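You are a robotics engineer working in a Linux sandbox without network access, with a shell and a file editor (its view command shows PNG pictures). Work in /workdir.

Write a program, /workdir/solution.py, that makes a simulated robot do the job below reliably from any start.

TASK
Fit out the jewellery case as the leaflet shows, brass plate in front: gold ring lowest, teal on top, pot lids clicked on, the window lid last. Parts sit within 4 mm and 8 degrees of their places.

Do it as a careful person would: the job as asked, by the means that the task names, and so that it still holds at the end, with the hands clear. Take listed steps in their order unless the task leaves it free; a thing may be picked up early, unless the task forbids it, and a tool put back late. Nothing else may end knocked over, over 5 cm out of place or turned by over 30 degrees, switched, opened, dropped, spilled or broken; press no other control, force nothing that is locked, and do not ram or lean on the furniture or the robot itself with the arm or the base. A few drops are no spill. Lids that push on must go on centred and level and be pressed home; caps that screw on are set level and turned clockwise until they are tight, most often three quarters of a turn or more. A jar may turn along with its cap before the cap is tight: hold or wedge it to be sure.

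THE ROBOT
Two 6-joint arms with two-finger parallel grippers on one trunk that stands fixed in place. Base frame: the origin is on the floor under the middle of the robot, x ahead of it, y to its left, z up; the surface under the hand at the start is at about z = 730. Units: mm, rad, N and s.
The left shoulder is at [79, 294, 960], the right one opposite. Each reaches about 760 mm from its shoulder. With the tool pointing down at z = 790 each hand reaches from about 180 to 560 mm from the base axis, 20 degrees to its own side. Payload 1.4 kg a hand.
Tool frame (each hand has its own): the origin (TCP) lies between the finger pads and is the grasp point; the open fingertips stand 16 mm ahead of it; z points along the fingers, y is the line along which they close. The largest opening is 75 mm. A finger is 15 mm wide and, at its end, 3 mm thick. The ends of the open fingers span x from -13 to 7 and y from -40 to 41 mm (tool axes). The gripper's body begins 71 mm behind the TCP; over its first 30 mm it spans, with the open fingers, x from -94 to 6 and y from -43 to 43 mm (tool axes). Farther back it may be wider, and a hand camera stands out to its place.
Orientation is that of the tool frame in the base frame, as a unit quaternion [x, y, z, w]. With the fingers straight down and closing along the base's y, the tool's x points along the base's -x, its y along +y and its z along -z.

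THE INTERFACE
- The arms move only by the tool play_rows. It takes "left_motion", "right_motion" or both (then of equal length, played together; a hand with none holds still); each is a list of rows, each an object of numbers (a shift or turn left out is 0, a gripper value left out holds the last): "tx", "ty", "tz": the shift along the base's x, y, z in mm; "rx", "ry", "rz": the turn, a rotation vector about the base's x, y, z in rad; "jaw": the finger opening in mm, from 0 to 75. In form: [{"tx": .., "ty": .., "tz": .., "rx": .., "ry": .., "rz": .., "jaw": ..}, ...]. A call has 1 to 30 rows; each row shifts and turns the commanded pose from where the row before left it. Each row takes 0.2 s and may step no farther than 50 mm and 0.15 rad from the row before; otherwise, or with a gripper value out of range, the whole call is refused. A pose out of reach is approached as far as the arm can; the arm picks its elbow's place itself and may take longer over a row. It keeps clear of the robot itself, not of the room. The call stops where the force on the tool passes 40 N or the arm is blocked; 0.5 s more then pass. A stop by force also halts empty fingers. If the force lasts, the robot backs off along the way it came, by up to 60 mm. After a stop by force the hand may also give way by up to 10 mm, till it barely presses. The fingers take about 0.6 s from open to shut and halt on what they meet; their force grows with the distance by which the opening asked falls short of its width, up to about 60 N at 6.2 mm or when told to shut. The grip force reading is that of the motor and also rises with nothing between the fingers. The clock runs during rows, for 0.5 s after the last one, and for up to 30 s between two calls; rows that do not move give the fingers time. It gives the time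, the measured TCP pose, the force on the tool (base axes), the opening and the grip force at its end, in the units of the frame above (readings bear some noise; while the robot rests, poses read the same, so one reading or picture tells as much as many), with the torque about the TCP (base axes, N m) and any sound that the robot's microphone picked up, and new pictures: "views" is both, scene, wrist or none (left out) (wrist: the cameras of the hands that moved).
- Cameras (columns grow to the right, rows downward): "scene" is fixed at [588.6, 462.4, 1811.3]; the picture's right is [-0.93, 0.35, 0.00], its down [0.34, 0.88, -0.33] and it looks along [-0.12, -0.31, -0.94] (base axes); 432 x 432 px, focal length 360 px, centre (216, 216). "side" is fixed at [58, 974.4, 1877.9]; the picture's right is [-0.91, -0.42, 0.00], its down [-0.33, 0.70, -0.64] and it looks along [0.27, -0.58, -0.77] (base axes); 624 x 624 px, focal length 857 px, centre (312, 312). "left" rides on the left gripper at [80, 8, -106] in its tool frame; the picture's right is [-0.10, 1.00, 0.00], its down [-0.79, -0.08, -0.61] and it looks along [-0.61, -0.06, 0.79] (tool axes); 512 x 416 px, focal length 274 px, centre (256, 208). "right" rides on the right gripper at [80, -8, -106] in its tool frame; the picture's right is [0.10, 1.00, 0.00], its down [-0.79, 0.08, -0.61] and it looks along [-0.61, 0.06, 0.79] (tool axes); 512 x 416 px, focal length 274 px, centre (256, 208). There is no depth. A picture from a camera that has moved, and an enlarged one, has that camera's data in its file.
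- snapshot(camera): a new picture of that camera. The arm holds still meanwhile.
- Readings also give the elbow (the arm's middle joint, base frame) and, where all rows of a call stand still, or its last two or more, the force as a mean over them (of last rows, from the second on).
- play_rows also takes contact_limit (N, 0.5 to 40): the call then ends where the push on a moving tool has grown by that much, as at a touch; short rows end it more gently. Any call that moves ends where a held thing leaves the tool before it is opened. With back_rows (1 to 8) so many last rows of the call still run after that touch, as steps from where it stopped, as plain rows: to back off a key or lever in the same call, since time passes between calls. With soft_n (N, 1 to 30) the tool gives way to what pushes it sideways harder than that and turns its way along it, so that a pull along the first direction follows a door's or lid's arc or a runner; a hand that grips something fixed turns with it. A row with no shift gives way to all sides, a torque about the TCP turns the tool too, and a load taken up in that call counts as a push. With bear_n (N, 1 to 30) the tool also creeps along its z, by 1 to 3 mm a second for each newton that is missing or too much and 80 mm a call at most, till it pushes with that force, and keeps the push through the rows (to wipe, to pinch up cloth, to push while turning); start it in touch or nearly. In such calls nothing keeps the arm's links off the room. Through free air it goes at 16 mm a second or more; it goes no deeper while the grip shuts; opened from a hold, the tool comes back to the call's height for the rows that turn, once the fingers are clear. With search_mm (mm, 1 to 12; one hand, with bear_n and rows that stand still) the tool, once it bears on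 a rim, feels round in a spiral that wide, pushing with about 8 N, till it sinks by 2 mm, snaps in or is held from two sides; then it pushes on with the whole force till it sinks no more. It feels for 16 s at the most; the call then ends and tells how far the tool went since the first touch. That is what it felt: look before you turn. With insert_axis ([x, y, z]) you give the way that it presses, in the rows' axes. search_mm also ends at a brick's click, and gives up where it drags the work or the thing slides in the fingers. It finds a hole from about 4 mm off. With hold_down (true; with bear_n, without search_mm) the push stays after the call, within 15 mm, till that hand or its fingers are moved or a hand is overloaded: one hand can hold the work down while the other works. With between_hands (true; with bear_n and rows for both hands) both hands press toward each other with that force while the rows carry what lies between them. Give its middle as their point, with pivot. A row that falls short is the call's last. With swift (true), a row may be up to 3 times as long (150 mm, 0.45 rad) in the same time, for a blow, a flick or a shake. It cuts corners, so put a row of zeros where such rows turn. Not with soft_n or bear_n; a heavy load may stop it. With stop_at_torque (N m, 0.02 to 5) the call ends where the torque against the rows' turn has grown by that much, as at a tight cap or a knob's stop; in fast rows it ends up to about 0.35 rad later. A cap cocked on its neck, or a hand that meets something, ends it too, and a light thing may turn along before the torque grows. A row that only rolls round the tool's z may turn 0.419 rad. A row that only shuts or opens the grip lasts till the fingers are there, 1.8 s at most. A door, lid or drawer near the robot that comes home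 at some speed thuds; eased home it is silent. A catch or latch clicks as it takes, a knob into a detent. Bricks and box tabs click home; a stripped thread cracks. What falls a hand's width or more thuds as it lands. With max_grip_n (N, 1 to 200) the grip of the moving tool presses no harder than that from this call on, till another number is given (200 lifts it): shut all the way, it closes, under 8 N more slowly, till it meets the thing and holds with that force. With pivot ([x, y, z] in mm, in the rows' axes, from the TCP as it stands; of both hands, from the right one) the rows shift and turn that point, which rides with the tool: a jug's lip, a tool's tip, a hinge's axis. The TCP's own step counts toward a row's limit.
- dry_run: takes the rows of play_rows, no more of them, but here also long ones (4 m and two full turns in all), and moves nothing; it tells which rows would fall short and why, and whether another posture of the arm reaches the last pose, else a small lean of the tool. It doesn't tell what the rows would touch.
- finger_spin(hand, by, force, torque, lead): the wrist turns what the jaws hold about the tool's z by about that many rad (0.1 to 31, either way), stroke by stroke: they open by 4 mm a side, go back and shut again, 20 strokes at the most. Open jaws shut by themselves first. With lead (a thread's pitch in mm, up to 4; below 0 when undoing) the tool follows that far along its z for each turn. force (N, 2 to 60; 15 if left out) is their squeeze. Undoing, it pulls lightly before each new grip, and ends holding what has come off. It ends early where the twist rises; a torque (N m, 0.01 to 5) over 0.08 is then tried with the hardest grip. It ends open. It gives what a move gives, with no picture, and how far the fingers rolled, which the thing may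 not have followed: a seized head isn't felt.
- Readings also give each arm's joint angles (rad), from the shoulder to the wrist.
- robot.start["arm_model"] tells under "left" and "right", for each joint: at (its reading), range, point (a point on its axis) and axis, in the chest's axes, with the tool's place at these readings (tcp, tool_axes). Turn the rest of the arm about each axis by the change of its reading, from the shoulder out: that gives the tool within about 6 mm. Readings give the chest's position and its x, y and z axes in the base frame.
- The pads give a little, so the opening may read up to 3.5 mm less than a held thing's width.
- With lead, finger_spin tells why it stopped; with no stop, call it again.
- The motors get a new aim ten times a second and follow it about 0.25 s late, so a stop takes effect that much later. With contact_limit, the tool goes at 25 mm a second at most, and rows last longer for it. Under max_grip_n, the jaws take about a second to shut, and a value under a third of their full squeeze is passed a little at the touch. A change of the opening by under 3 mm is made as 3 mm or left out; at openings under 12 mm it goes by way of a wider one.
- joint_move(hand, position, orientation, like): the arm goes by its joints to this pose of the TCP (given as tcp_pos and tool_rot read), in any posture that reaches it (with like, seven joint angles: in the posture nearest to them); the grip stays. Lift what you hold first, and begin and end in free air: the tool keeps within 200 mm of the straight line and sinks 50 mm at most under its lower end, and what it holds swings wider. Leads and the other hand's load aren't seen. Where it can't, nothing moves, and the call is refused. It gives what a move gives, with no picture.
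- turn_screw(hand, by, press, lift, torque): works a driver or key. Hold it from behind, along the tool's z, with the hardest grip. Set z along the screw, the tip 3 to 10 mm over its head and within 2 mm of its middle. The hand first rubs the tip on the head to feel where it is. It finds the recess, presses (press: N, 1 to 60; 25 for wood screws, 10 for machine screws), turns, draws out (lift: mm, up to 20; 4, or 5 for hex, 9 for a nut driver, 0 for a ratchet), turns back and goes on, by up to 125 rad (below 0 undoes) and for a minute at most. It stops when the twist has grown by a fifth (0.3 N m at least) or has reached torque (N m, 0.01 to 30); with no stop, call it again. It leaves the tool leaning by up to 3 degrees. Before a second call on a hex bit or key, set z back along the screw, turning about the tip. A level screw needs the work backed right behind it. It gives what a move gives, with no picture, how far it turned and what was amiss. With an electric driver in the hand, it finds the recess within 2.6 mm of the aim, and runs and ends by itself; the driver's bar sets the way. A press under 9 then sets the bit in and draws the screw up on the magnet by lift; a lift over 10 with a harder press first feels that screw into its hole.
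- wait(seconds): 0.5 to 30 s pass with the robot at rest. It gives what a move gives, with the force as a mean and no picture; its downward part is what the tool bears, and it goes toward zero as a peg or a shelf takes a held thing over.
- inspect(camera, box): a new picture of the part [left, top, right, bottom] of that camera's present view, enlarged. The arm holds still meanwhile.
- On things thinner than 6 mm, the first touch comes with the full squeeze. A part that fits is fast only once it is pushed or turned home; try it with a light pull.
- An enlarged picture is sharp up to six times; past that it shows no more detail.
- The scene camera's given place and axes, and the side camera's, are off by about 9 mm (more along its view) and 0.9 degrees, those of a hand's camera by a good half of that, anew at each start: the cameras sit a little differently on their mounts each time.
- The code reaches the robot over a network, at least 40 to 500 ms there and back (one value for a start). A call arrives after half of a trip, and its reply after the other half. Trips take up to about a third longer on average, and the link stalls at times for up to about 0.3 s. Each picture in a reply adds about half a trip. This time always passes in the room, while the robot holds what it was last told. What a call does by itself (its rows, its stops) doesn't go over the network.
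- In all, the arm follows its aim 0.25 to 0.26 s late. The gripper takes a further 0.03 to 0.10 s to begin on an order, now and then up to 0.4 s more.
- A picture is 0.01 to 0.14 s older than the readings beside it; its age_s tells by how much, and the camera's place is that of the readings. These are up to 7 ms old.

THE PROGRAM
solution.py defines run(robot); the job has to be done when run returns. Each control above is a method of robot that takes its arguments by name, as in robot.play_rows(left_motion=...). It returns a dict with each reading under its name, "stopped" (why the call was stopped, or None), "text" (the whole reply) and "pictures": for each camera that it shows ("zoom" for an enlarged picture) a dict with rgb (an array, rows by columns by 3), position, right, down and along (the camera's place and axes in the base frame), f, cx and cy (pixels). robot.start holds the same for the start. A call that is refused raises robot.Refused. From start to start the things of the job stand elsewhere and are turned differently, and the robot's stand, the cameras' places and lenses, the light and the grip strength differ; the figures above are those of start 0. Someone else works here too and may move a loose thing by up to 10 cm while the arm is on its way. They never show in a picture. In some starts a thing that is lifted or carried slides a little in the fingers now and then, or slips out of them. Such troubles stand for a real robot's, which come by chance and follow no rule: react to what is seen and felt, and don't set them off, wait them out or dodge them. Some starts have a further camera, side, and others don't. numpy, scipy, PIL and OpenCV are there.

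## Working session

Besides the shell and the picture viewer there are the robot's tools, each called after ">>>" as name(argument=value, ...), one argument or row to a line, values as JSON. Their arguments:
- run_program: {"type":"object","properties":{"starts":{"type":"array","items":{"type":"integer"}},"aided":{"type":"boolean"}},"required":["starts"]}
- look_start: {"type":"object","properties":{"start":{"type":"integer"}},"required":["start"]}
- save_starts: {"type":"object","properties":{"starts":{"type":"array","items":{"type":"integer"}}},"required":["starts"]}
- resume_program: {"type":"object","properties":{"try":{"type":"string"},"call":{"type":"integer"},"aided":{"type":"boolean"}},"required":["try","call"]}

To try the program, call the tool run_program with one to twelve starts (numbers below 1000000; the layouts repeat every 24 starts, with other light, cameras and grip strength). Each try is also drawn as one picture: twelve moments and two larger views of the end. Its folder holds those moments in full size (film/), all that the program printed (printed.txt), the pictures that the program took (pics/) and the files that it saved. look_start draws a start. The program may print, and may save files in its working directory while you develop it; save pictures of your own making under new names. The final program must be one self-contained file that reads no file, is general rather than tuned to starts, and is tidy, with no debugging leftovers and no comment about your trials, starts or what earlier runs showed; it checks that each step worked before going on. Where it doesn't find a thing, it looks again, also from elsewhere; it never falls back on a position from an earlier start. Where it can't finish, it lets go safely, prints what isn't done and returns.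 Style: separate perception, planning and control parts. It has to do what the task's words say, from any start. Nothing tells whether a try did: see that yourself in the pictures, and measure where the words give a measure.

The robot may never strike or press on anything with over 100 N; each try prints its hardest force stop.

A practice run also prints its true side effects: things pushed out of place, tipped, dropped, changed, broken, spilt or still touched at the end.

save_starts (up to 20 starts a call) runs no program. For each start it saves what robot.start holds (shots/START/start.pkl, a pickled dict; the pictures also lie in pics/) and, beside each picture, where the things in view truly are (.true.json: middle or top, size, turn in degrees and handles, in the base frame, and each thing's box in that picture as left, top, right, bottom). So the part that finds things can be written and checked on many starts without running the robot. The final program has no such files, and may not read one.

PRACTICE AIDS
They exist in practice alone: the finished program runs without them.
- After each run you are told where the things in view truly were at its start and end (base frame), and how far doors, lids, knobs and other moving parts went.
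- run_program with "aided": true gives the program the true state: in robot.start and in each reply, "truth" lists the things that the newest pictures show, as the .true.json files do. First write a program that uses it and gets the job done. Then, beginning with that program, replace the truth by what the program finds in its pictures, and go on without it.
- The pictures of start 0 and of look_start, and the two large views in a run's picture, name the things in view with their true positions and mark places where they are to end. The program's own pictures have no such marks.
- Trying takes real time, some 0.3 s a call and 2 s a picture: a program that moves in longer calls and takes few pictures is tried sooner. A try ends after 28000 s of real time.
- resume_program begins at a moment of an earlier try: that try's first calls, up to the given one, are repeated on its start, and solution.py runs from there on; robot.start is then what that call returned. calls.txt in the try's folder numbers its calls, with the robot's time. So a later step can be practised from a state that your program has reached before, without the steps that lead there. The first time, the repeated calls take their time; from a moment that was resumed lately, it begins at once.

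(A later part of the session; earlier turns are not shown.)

View /workdir/tmp/m.png

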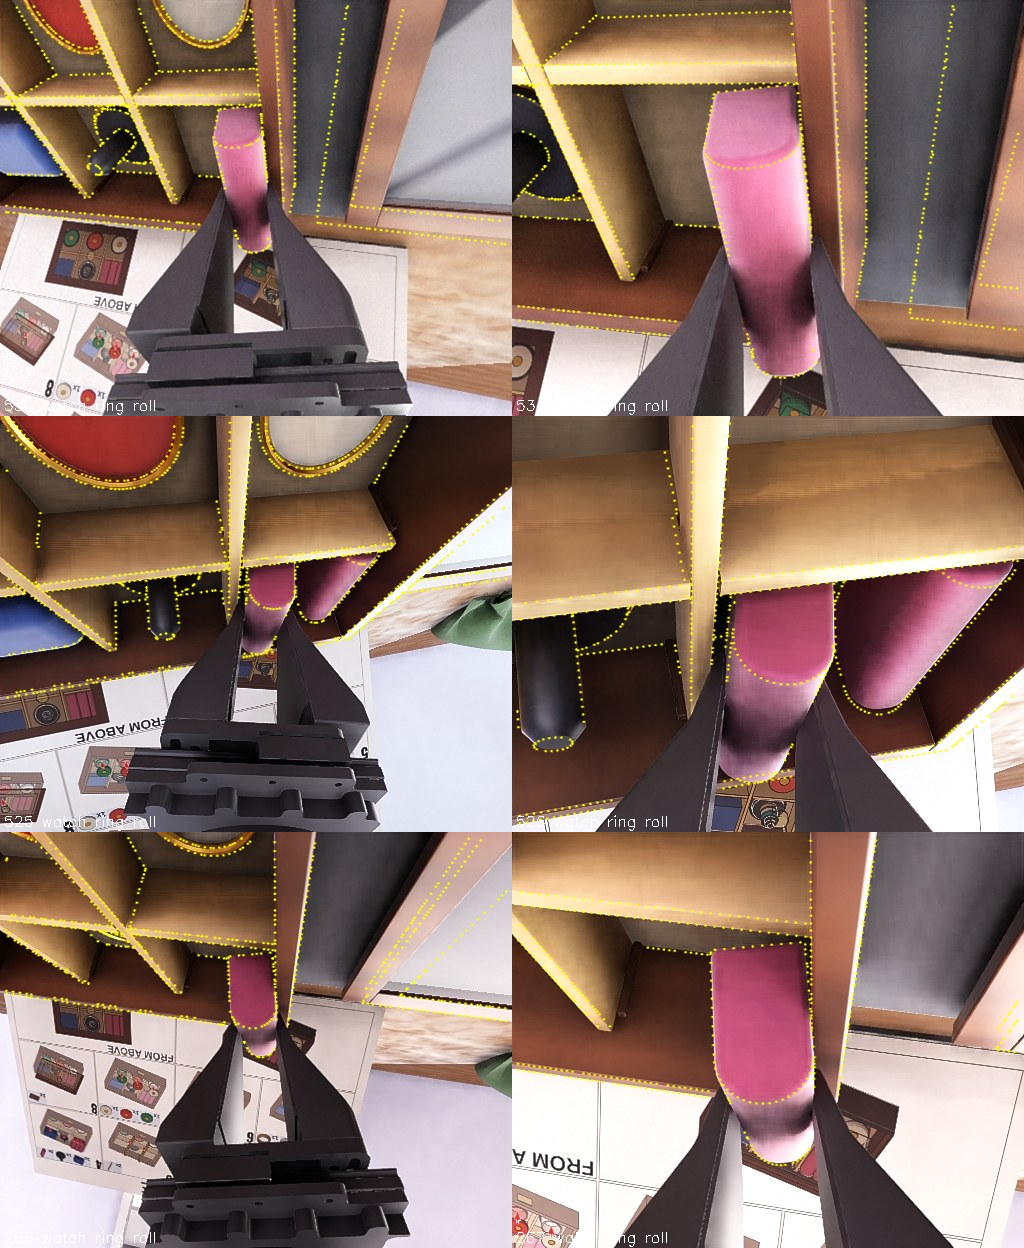

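```bash
cd /workdir; wc -l src/*; cat src/00_base.py src/10_shapes.py src/12_things.py
```

```text
   110 src/00_base.py
   217 src/10_shapes.py
   260 src/12_things.py
   135 src/20_arm.py
   102 src/22_calib.py
   178 src/30_view.py
   152 src/40_survey.py
   343 src/50_plan.py
   303 src/60_hand.py
   540 src/70_job.py
  2340 total
"""Fit out the jewellery case as its leaflet shows.

Lengths are in mm and angles in rad; poses are 4 x 4 matrices in the base frame.
The parts of the program, in order: geometry, models of the things and of the arms,
perception, planning, control, and the job itself.
"""
import contextlib
import copy
import itertools
import re
from collections import namedtuple
from functools import cached_property

import cv2
import numpy as np
from scipy.ndimage import gaussian_filter1d
from scipy.optimize import least_squares
from scipy.spatial.transform import Rotation


class Trouble(Exception):
    """A step did not work out."""


class CaseLost(Trouble):
    """The case was not seen where it was thought to be."""


class OutOfReach(Trouble):
    """The robot would not go where it was told."""


# ============================================================================ geometry

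X, Y, Z = np.eye(3)
DEG = np.pi / 180
norm = np.linalg.norm


def frame(rotation=np.eye(3), origin=(0, 0, 0)):
    pose = np.eye(4)
    pose[:3, :3], pose[:3, 3] = rotation, origin
    return pose


def shift(vector):
    return frame(origin=vector)


def turn(vector, about=(0, 0, 0)):
    """The motion that turns by a rotation vector about a point."""
    rotation = Rotation.from_rotvec(vector).as_matrix()
    return frame(rotation, about - rotation @ about)


def inverse(pose):
    return frame(pose[:3, :3].T, -pose[:3, :3].T @ pose[:3, 3])


def apply(pose, points):
    """Points moved by one pose, or by each of many."""
    moved = np.asarray(points) @ np.swapaxes(pose[..., :3, :3], -1, -2)
    return moved + (pose[:, None, :3, 3] if pose.ndim == 3 else pose[:3, 3])


def nudged(pose, step):
    """The pose shifted by step[:3] and turned about its own origin by step[3:]."""
    return shift(step[:3]) @ turn(step[3:], pose[:3, 3]) @ pose


def difference(goal, pose):
    """The step for which nudged(pose, step) is the goal."""
    spin = Rotation.from_matrix(goal[:3, :3] @ pose[:3, :3].T).as_rotvec()
    return np.r_[goal[:3, 3] - pose[:3, 3], spin]


def unit(vectors):
    return vectors / (norm(vectors, axis=-1, keepdims=True) + 1e-12)


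def wrap(angle, period=2 * np.pi):
    return (angle + period / 2) % period - period / 2


def yaw_of(pose):
    return np.arctan2(pose[1, 0] - pose[0, 1], pose[0, 0] + pose[1, 1])


def tilt_of(pose):
    return np.arccos(np.clip(pose[2, 2], -1, 1))


def standing(x, y, z, yaw=0.0):
    return shift([x, y, z]) @ turn(Z * yaw)


def tool_axes(yaw, lean, side=0.0):
    """The tool pointing down, tipped outward toward the direction yaw, and then sideways."""
    return turn(Z * yaw) @ turn(-Y * lean) @ turn(X * side) @ turn(Y * np.pi)


def grid(*axes):
    return np.stack(np.meshgrid(*axes, indexing='ij'), -1).reshape(-1, len(axes))


def span(half, step):
    """Evenly spaced values from -half to half that include zero."""
    count = int(half / step + 1e-6)
    return np.arange(-count, count + 1) * step


# ============================================================================ models of the things

class Shape:
    """A rigid shape with its origin in the middle of its foot.

    Its solid is a union of rounded blocks and of tubes about z. What a camera can see of it is
    listed as ridges: points along a line, the line's direction, and the radius with which the
    surface curves round that line (zero for a sharp edge).
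    """

    STEP = 2.0

    def __init__(self):
        self.blocks, self.tubes = [], []
        self.ridges = np.zeros((0, 7))

    def _add(self, points, tangents, radius):
        points, tangents = np.broadcast_arrays(np.atleast_2d(points), np.atleast_2d(tangents))
        self.ridges = np.vstack([self.ridges, np.c_[points, unit(tangents), np.full(len(points), radius)]])
        return self

    def line(self, *corners, radius=0.0):
        for a, b in itertools.pairwise(np.array(corners, float)):
            count = max(1, int(norm(b - a) / self.STEP))
            self._add(a + np.outer(np.arange(count) + 0.5, b - a) / count, b - a, radius)
        return self

    def arc(self, centre, size, first=X, second=Y, angle=2 * np.pi, radius=0.0):
        count = max(8, int(size * angle / self.STEP * 1.5))
        angles = (np.arange(count)[:, None] + 0.5) * angle / count
        return self._add(centre + size * (np.cos(angles) * first + np.sin(angles) * second),
                         np.cos(angles) * second - np.sin(angles) * first, radius)

    def circle(self, size, z, radius=0.0):
        return self.arc(Z * z, size, radius=radius)

    def ball(self, centre, radius):
        return self._add(centre, grid(*[span(1, 1)] * 3)[14:], radius)

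    def rectangle(self, x, y, z):
        return self.line((-x, -y, z), (x, -y, z), (x, y, z), (-x, y, z), (-x, -y, z))

    def block(self, low, high, radius=0.0, edges=False):
        low, high = np.minimum(low, high) + radius, np.maximum(low, high) - radius
        self.blocks.append(((low + high) / 2, (high - low) / 2, radius))
        if edges:
            corners = grid(*zip(low, high))
            for a, b in itertools.combinations(corners, 2):
                if np.count_nonzero(a - b) == 1:
                    self.line(a, b, radius=radius)
            for corner in corners if radius else ():
                self.ball(corner, radius)
        return self

    def tube(self, inner, outer, bottom, top):
        self.tubes.append((inner or -outer, outer, bottom, top))
        return self.line(Z * bottom, Z * top, radius=outer)

    def bounds(self):
        corners = [centre + sign * (half + radius) for centre, half, radius in self.blocks for sign in (-1, 1)]
        corners += [corner for _, r, low, high in self.tubes for corner in ((-r, -r, low), (r, r, high))]
        corners = np.array(corners, float).reshape(-1, 3)
        return corners.min(0, initial=np.inf), corners.max(0, initial=-np.inf)

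    @cached_property
    def core(self):
        """Some points that are spread through the solid."""
        low, high = self.bounds()
        points = np.random.default_rng(0).uniform(low, high, (1500, 3))
        return points[self.distance(points) < -0.7][:70]

    @cached_property
    def hull(self):
        """Points on the sharp edges and round the rounded ones, to judge how far the shape extends."""
        points = grid(*np.linspace(*self.bounds(), 9).T)
        slopes = np.stack([self.distance(points + 0.1 * axis) - self.distance(points - 0.1 * axis) for axis in np.eye(3)], -1)
        distance = self.distance(points)
        return (points - unit(slopes) * distance[:, None])[distance > -0.01][::2]

    def hides(self, points, eye):
        """Which points the solid hides from an eye."""
        if self.tubes or any(radius for _, _, radius in self.blocks):
            return _ray_depth(self, points, eye) < -0.25
        hidden = np.zeros(len(points), bool)
        for centre, half, _ in self.blocks:
            enter, leave = _crossing(points, eye, centre - half + 0.1, centre + half - 0.1)
            hidden |= enter < leave
        return hidden

    def distance(self, points):
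        """Signed distance of points from the solid."""
        nearest = np.full(points.shape[:-1], np.inf)
        for centre, half, radius in self.blocks:
            nearest = np.minimum(nearest, _box_distance(np.abs(points - centre) - half) - radius)
        if self.tubes:
            flat = np.stack([norm(points[..., :2], axis=-1), points[..., 2]], -1)
            for inner, outer, bottom, top in self.tubes:
                beyond = np.maximum((inner, bottom) - flat, flat - (outer, top))
                nearest = np.minimum(nearest, _box_distance(beyond))
        return nearest


def _box_distance(beyond):
    outside = np.maximum(beyond, 0)
    return np.sqrt(np.einsum('...i,...i', outside, outside)) + np.minimum(beyond.max(-1), 0)


def _crossing(points, eye, low, high):
    """At what shares of the way from each point to the eye that way enters and leaves a box."""
    way = eye - points + 1e-9
    a, b = (low - points) / way, (high - points) / way
    return np.minimum(a, b).max(-1, initial=0), np.maximum(a, b).min(-1, initial=1)


def _ray_depth(shape, points, eye):
    """The least signed distance from a shape on the way from each point to the eye."""
    low, high = shape.bounds()
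    enter, leave = _crossing(points, eye, low - 1, high + 1)
    depth, near = np.full(len(points), np.inf), enter < leave
    shares = enter[near, None] + (leave - enter)[near, None] * np.linspace(0, 1, 32) ** 1.5
    depth[near] = shape.distance(points[near, None] + shares[..., None] * (eye - points[near, None])).min(-1)
    return depth


class Body:
    """A shape at a pose."""

    def __init__(self, shape, pose):
        self.shape, self.pose = shape, pose
        self.low, self.high = shape.bounds()

    def hides(self, points, eye):
        back = inverse(self.pose)
        return self.shape.hides(apply(back, points), apply(back, eye))

    def distance(self, points, within):
        """Signed distance of points from the body; exact only for those that are within a margin."""
        local = apply(inverse(self.pose), points)
        near = ((local > self.low - within) & (local < self.high + within)).all(-1)
        out = np.full(near.shape, float(within))
        out[near] = np.minimum(self.shape.distance(local[near]), within)
        return out


class Assembly:
    """Bodies that are fitted to a picture as one shape."""

    def __init__(self, bodies):
        self.bodies = bodies
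        self.ridges = np.vstack([np.c_[apply(body.pose, body.shape.ridges[:, :3]), body.shape.ridges[:, 3:6] @ body.pose[:3, :3].T,
                                       body.shape.ridges[:, 6]] for body in bodies])

    @cached_property
    def core(self):
        return np.stack([apply(body.pose, body.shape.core[:30]) for body in self.bodies], 1).reshape(-1, 3)

    def bounds(self):
        return self.ridges[:, :3].min(0), self.ridges[:, :3].max(0)

    def hides(self, points, eye):
        hidden = np.zeros(len(points), bool)
        for body in self.bodies:
            hidden[~hidden] = body.hides(points[~hidden], eye)
        return hidden


class Gripper:
    """The hand at one opening, in the tool frame."""

    # Along a finger: z, x of its back edge, and its inner and outer face beyond half the opening.
    PROFILE = np.array([[-71, -94, 2.7, 26], [-54, -94, 2.7, 25.5], [-50, -80, 2.5, 23.8], [-38, -57, 1.9, 18.7],
                        [-28, -42.8, 1.4, 14.5], [-16, -32.7, 0.8, 9.5], [-9, -26.8, 0.45, 7.05],
                        [-2, -20.85, 0.1, 5.95], [8, -12.7, 0, 4.15], [15.8, -5.2, 0, 2.75]])
    FRONT, TIP = 6.0, 15.8

    def __init__(self, gap):
        self.gap = gap

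    def bounds(self):
        return np.array([-94, -66, -150]), np.array([self.FRONT, 66, self.TIP])

    def hides(self, points, eye):
        return _ray_depth(self, points, eye) < 1.0

    def distance(self, points):
        x, y, z = np.moveaxis(points, -1, 0)
        back, inner, outer = (np.interp(z, self.PROFILE[:, 0], column) for column in self.PROFILE.T[1:])
        side = np.abs(y) - self.gap / 2
        fingers = np.max([x - self.FRONT, back - x, z - self.TIP, -72 - z, inner - side, side - outer], axis=0)
        housing = np.max([x - self.FRONT, -94 - x, z + 53, np.abs(y) - 45], axis=0)
        return np.minimum(fingers, housing)

    def edges(self):
        """The edges of the open fingers that the hand's own camera sees."""
        shape = Shape()
        z, back, inner, outer = self.PROFILE[3:].T
        for sign in (1, -1):
            def y(beyond):
                return sign * (self.gap / 2 + beyond)
            shape.line(*zip(np.full(len(z), self.FRONT), y(outer), z), (self.FRONT, y(0), self.TIP),
                       *list(zip(back, y(inner), z))[:0:-1])
            shape.line((self.FRONT, y(0.2), 0), (self.FRONT, y(2.75), -38))
        return shape

    def skin(self):
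        """Points that cover the fingers, the housing, the wrist and the camera."""
        z = np.r_[np.arange(self.TIP, -20, -4), np.arange(-22, -72, -8)]
        back, inner, outer = (np.interp(z, self.PROFILE[:, 0], column) for column in self.PROFILE.T[1:])
        points = [np.c_[self.FRONT + share * (back - self.FRONT), sign * (self.gap / 2 + face), z]
                  for share in (0, 0.25, 0.5, 0.75, 1) for face in (inner, outer) for sign in (1, -1)]
        points.append(grid(np.linspace(-94, self.FRONT, 6), span(45, 15), [-54, -90]))
        points.append(grid([-75, -44, -13], [-30, 0, 30], [-130, -180, -230, -270]))
        points.append(grid([20, 45], [-12, 12], [-112]))
        points.append(grid([70, 85, 100], [-22, 0, 22], [-100, -115, -132]))
        return np.vstack(points)



MAT = 736.0

# The case frame: x away from the brass plate, y to the left, z up from the underside.
INNER_X, INNER_Y, FLOOR, RIB_TOP, RIM = 77.0, 112.0, 6.0, 34.0, 55.7
CROSSING, CELL_X, CELL_Y = 38.17, 39.75, 76.33
POT_SEATS = {'white': (-CELL_X, CELL_Y), 'red': (-CELL_X, 0), 'green': (-CELL_X, -CELL_Y)}
POST_SEAT = (CELL_X, 0)
RACK_SLOTS = (40, 0, -40)


def _case():
    shape = Shape().rectangle(85, 120, 0).rectangle(85, 120, RIM)
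    shape.rectangle(INNER_X, INNER_Y, FLOOR).rectangle(INNER_X, INNER_Y, RIM)
    shape.block((-85, -120, 0), (85, 120, FLOOR))
    for sign in (1, -1):
        shape.block((sign * INNER_X, -120, 0), (sign * 85, 120, RIM))
        shape.block((-85, sign * INNER_Y, 0), (85, sign * 120, RIM))
        for side in (1, -1):
            shape.line((side * 85, sign * 120, 0), (side * 85, sign * 120, RIM))
            shape.block((side * 3.1, sign * (INNER_Y - 3), 0), (side * 6.1, sign * INNER_Y, RIB_TOP))
            for y in (CROSSING, -CROSSING):
                shape.block((sign * (INNER_X - 3), y + side * 3.1, 0), (sign * INNER_X, y + side * 6.1, RIB_TOP))
    for seat in [*POT_SEATS.values(), POST_SEAT]:
        shape.arc(np.r_[seat, 7.6], 24.4, radius=1.4)
    return shape


def _divider(half, notches, mouth):
    """A plate along x with notches that run from its middle height to the edge at the height mouth."""
    shape = Shape().block((-half, -2.5, 0), (half, 2.5, 34), edges=True)
    for x, y in itertools.product(notches, (2.5, -2.5)):
        shape.line((x - 3, y, mouth), (x - 3, y, 17), (x + 3, y, 17), (x + 3, y, mouth))
        shape.line((x + 1.2 * y, -2.5, mouth), (x + 1.2 * y, 2.5, mouth))
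    return shape


def _rack():
    shape = Shape()
    for near, far in ((-60, -43.2), (-36.8, -3.2), (3.2, 36.8), (43.2, 60)):
        shape.block((near, -61, 0), (far, 61, 13.5), edges=True)
    return shape


def _roll():
    shape = Shape().block((-35.5, -10.5, 0), (35.5, 10.5, 25.5)).block((-35.5, -10.5, 2), (35.5, 10.5, 36), 10.5)
    shape.line((-35.5, 0, 25.5), (35.5, 0, 25.5), radius=10.5).rectangle(35.4, 10.4, 0.1)
    for sign in (1, -1):
        shape.arc(np.array([sign * 35.4, 0, 25.5]), 10.4, Y, Z, np.pi)
        for y in (10.4, -10.4):
            shape.line((sign * 35.4, y, 0), (sign * 35.4, y, 25.5))
    return shape


def _window_lid():
    shape = Shape().rectangle(85, 120, 7).rectangle(85, 120, 15).rectangle(63.2, 98.2, 15)
    for sign in (1, -1):
        shape.block((sign * 85, -120, 7), (sign * 63.2, 120, 15)).block((-85, sign * 120, 7), (85, sign * 98.2, 15))
        shape.block((sign * 76, -111, 0), (sign * 70, 111, 7)).block((-76, sign * 111, 0), (76, sign * 105, 7))
    return shape.tube(0, 11.4, 27.3, 38.6).circle(11.3, 38.7).circle(11.3, 27.3).tube(0, 5.7, 14, 27.3)


CASE, RACK = _case(), _rack()

Grasp = namedtuple('Grasp', 'pose width cost')

# A height at which a part can catch on something. A narrow gate has a play, which tells how well the part
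# has to be lined up there (along its x and y, and about z), and a dip, by which its near side goes ahead.
Gate = namedtuple('Gate', 'height play dip', defaults=(None, 0))
AT_RIM = Gate(RIM - FLOOR)


def pinches(width, tips, yaw=0.0, cost=0.0):
    """Grasps from above at every lean, with the fingertips at each of the given points."""
    return [Grasp(shift(tip) @ tool_axes(yaw, lean) @ shift([-np.clip(10 * lean, -2, 2), 0, -Gripper.TIP]), width, cost)
            for tip in tips for lean in np.r_[np.arange(-30, 46, 7.5), 50, 55, 60] * DEG]


def pinches_round(width, centre, axes, cost):
    """Grasps of a middle point from all sides, closing along the y of the given axes."""
    return [Grasp(shift(centre) @ axes @ turn(Y * lean) @ turn(Z * flip) @ shift(-10 * Z), width, cost)
            for lean in np.arange(0, 360, 10) * DEG for flip in (0, np.pi)]


def rocked(edge, degrees, cost):
    """Poses tipped either way over a lower edge along x, from which a thing falls back on its foot."""
    return [(turn(-X * sign * angle * DEG, np.array(edge) * [1, sign, 1]), cost * angle)
            for angle in degrees for sign in (1, -1)]


def raised(variants, heights):
    """The variants, and each of them let go from some mm higher."""
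    return [(shift(Z * height) @ pose, cost + 0.25 * height) for pose, cost in variants for height in (0, *heights)]


UPRIGHT = [(np.eye(4), 0.0)]


def rim_points(radius):
    return [apply(turn(Z * angle), radius * X) for angle in np.arange(8) * np.pi / 4]


class Kind:
    """A kind of part and how it is handled.

    order: into how many equal turns about z its symmetry divides.
    play: how well it has to be lined up on its way down: along its x and y, and about z.
    releases: poses, relative to its place, in which it may be let go, each with a cost.
    rests: the ways it may lie on the table.
    wobble: how far it may lean there.
    watched: whether the other hand's camera is to watch it go in.
    feet: the points on which it catches.
    weight: in N, where that matters to the arm.
    """

    def __init__(self, shape, order, grasps=(), gates=(), play=None, releases=UPRIGHT, rests=(np.eye(4),),
                 wobble=0.02, squeeze=30, watched=False, feet=((0, 0, 0),), weight=0.0):
        self.shape, self.grasps, self.gates, self.play, self.releases = shape, grasps, gates, play, releases
        self.rests, self.wobble, self.squeeze, self.watched, self.round = rests, wobble, squeeze, watched, order > 2
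        self.feet, self.weight = np.array(feet, float), weight
        self.twins = np.array([turn(Z * 2 * np.pi * k / order) for k in range(order)])
        self.radius = norm(shape.ridges[:, :2], axis=1).max() + shape.ridges[:, 6].max() * (not self.round)

    @property
    def snug(self):
        """Whether the place itself guides the part over the last few mm."""
        return self not in (PILLOW, ROLL)

    @property
    def stride(self):
        """The length of the steps in which the part is lowered."""
        return 4.5 if self.watched or self is ROLL else 7.0

    @property
    def tolerance(self):
        """How exactly the part is to be lined up: along and about the axes of the base."""
        tilt = 0.12 if self is RING else np.clip(0.7 / self.radius, 0.006, 0.02)
        return np.array([*self.play[:2], 1.0, tilt, tilt, min(self.play[2], 0.1)])


LONG_DIVIDER = Kind(_divider(111.5, [CROSSING, -CROSSING], 34), 2,
                    pinches(5, [(0, 0, 19)]) + pinches(5, [(x, 0, 19) for x in (18, -18)], cost=0.3)
                    + pinches(5, [(x, 0, 19) for x in (58, -58)], cost=1.5),
                    [Gate(RIM - FLOOR, (0.35, 2, 0.02), 1.2), Gate(RIB_TOP - FLOOR, (1.5, 0.45, 0.003))], (0.5, 0.5, 0.004),
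                    UPRIGHT + [(shift(Z * (28 - 1 / (angle * DEG))) @ turn(X * sign * angle * DEG), angle)
                               for angle in (2.5, 4, 5.5, 7, 9) for sign in (1, -1)],
                    squeeze=55, watched=True, feet=[(110, 0, 0), (-110, 0, 0)], weight=0.2)
SHORT_DIVIDER = Kind(_divider(76.5, [0], 0), 2, pinches(5, [(x, 0, 19) for x in (17, -17, 24, -24)]),
                     [Gate(RIM - FLOOR, (0.6, 2, 0.025), 1.5), Gate(RIB_TOP - FLOOR), Gate(17)], (0.7, 0.4, 0.005),
                     squeeze=55, watched=True, feet=[(75, 0, 0), (-75, 0, 0)])
PILLOW = Kind(Shape().block((-31, -22, 0), (31, 22, 36.2), 10.4, edges=True), 2,
              pinches(44, [(0, 0, 16)]) + pinches(62, [(0, 0, 18)], np.pi / 2, cost=0.5)
              + pinches(44, [(-8, 0, 21)], cost=2) + pinches(62, [(0, -3, 21)], np.pi / 2, cost=2.5),
              [AT_RIM], (1.0, 1.0, 0.02), raised(UPRIGHT + rocked((0, 11.6, 10.4), (8, 16, 24), 0.08), (6, 12, 18)), wobble=0.08)
ROLL = Kind(_roll(), 2,
            pinches(21, [(0, 0, 18), (0, 0, 22)]) + pinches(21, [(x, 0, 20) for x in (12, -12)], cost=0.3)
            + pinches(21, [(-20, 0, 21)], cost=1.5) + pinches(71, [(0, -2, 23), (0, -2, 27)], np.pi / 2, cost=4)
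            + pinches_round(71, (0, 0, 17), turn(Z * np.pi / 2), 3) + pinches_round(36, (0, 0, 18), turn(X * np.pi / 2), 1),
            [AT_RIM, Gate(34)], (0.7, 0.7, 0.012), raised(UPRIGHT + rocked((0, 10.5, 0), (8, 13, 18), 0.06), (4, 8, 12, 16)),
            (np.eye(4), shift([0, 18, 10.5]) @ turn(X * np.pi / 2)), 0.08)
AT_SEAT = Gate(3, (0.8, 0.6, 9), 0.9)
POST = Kind(Shape().tube(0, 22, 0, 7.5).tube(0, 7.5, 7.5, 40).circle(21.9, 7.4).circle(21.9, 0.1).circle(7.5, 7.5).circle(4.4, 44),
            24, pinches(15, [(0, 0, 22)]), [AT_RIM, AT_SEAT], (0.7, 0.7, 9),
            rests=(np.eye(4), turn(X * 0.26)), wobble=0.08, feet=rim_points(22))
RING = Kind(Shape().tube(9, 12, 0.7, 8.3).circle(12, 8.3).circle(12, 0.7).circle(9, 8.3).circle(9, 0.7),
            24, pinches(24, [(0, 0, 2.8)]), [Gate(37)], (0.9, 0.9, 9), raised(UPRIGHT, (4, 8, 12)))
POT = Kind(Shape().tube(19, 22, 0, 32).tube(0, 21, 0, 3).circle(22, 31.8).circle(19, 31.8).circle(22, 0),
           24, pinches(44, [(0, 0, 16), (0, 0, 21)]), [AT_RIM, AT_SEAT], (0.7, 0.7, 9), feet=rim_points(22))
POT_LID = Kind(Shape().tube(0, 22, 6, 14).tube(0, 18.2, 0, 6).circle(22, 13.9).circle(22, 6).circle(18.1, 0.4).circle(6.6, 14),
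               24, pinches(44, [(0, 0, 7.8)]), [Gate(6, (0.7, 0.4, 9), 1.6)], (0.5, 0.5, 9),
               squeeze=55, watched=True, feet=rim_points(18.2))
WINDOW_LID = Kind(_window_lid(), 2, [grasp for yaw in np.arange(12) * np.pi / 12 for grasp in pinches(22.8, [(0, 0, 26)], yaw)],
                  [Gate(7, (0.75, 0.6, 0.0045), 1.8)], (0.6, 0.6, 0.004),
                  squeeze=55, watched=True, feet=grid([76, -76], [111, -111], [0]), weight=2.0)


class Part:
    """One part: where it belongs in the case, and where it was last seen."""

    def __init__(self, name, kind, colour, place, onto=()):
        self.name, self.kind, self.shape, self.colour, self.place, self.onto = name, kind, kind.shape, colour, place, onto
        self.pose, self.failures = None, []
        self.inside = self.racked = False

    @property
    def body(self):
        return Body(self.shape, self.pose)


def leaflet_steps():
    """All parts, in the order in which the leaflet puts them in."""
    across = np.pi / 2
    parts = [Part('long divider', LONG_DIVIDER, 'pine', standing(0, 0, FLOOR, across))]
    parts += [Part('short divider', SHORT_DIVIDER, 'pine', standing(0, y, FLOOR)) for y in (-CROSSING, CROSSING)]
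    post = Part('ring post', POST, 'black', standing(*POST_SEAT, FLOOR))
    parts += [Part('pillow', PILLOW, 'blue', standing(CELL_X, -CELL_Y, FLOOR, across)), post]
    parts += [Part('ring roll', ROLL, 'pink', standing(CELL_X, CELL_Y + y, FLOOR)) for y in (22, -21.3, 0.3)]
    parts += [Part(f'{colour} ring', RING, colour, standing(*POST_SEAT, FLOOR + 7.5 + 9 * level), [post])
              for level, colour in enumerate(('gold', 'silver', 'teal'))]
    pots = [Part(f'{colour} pot', POT, colour, standing(*seat, FLOOR)) for colour, seat in list(POT_SEATS.items())[::-1]]
    parts += pots + [Part(f'{pot.name} lid', POT_LID, pot.colour, shift(26 * Z) @ pot.place, [pot]) for pot in pots]
    return parts + [Part('window lid', WINDOW_LID, 'walnut', standing(0, 0, RIM - 7))]


class Scene:
    """What is known of the table: the case, the parts, and what else must not be touched."""

    def __init__(self, case):
        self.case, self.table = case, case.copy()
        self.parts, self.rack = leaflet_steps(), None

    def add_rack(self, pose):
        self.rack = Body(RACK, pose)
        for part, x in zip(self.parts, RACK_SLOTS):
            part.pose, part.racked = pose @ standing(x, 0, 5, np.pi / 2), True

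    def loaded_rack(self):
        """The rack and the dividers in it as one part."""
        back = inverse(self.rack.pose)
        shape = Assembly([Body(RACK, np.eye(4))] + [Body(part.shape, back @ part.pose) for part in self.parts if part.racked])
        rack = Part('divider rack', Kind(shape, 1), 'pine', None)
        rack.pose = self.rack.pose
        return rack

    def without_rack(self):
        scene = copy.copy(self)
        scene.rack, scene.parts = None, [part for part in self.parts if not part.racked]
        return scene

    def move_rack(self, pose):
        for part in self.parts:
            if part.racked:
                part.pose = pose @ inverse(self.rack.pose) @ part.pose
        self.rack = Body(RACK, pose)

    def move_case(self, pose):
        """Put the case, with all that is in it, at a new pose."""
        for part in self.parts:
            if part.inside:
                part.pose = pose @ inverse(self.case) @ part.pose
        self.case = pose

    def within_case(self, pose):
        return (np.abs(apply(inverse(self.case), pose[:3, 3])[:2]) < (85, 120)).all()

    def bodies(self, but=None):
        known = [part.body for part in self.parts if part.pose is not None and part is not but]
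        return [Body(CASE, self.case), *known, *filter(None, [self.rack])]

    def filled_case(self, but=None):
        """The case and its contents as one shape."""
        back = inverse(self.case)
        return Assembly([Body(CASE, np.eye(4))] + [Body(part.shape, back @ part.pose)
                                                   for part in self.parts if part.inside and part is not but])

    def leaflet_room(self, points):
        """How far points are from the leaflet, which leans back on its stand behind the case."""
        x, y, z = np.moveaxis(apply(inverse(self.table), points), -1, 0)
        return np.max([0.88 * (138 + 0.5 * z - x), y - 265, -225 - y, z - 290], axis=0)
```

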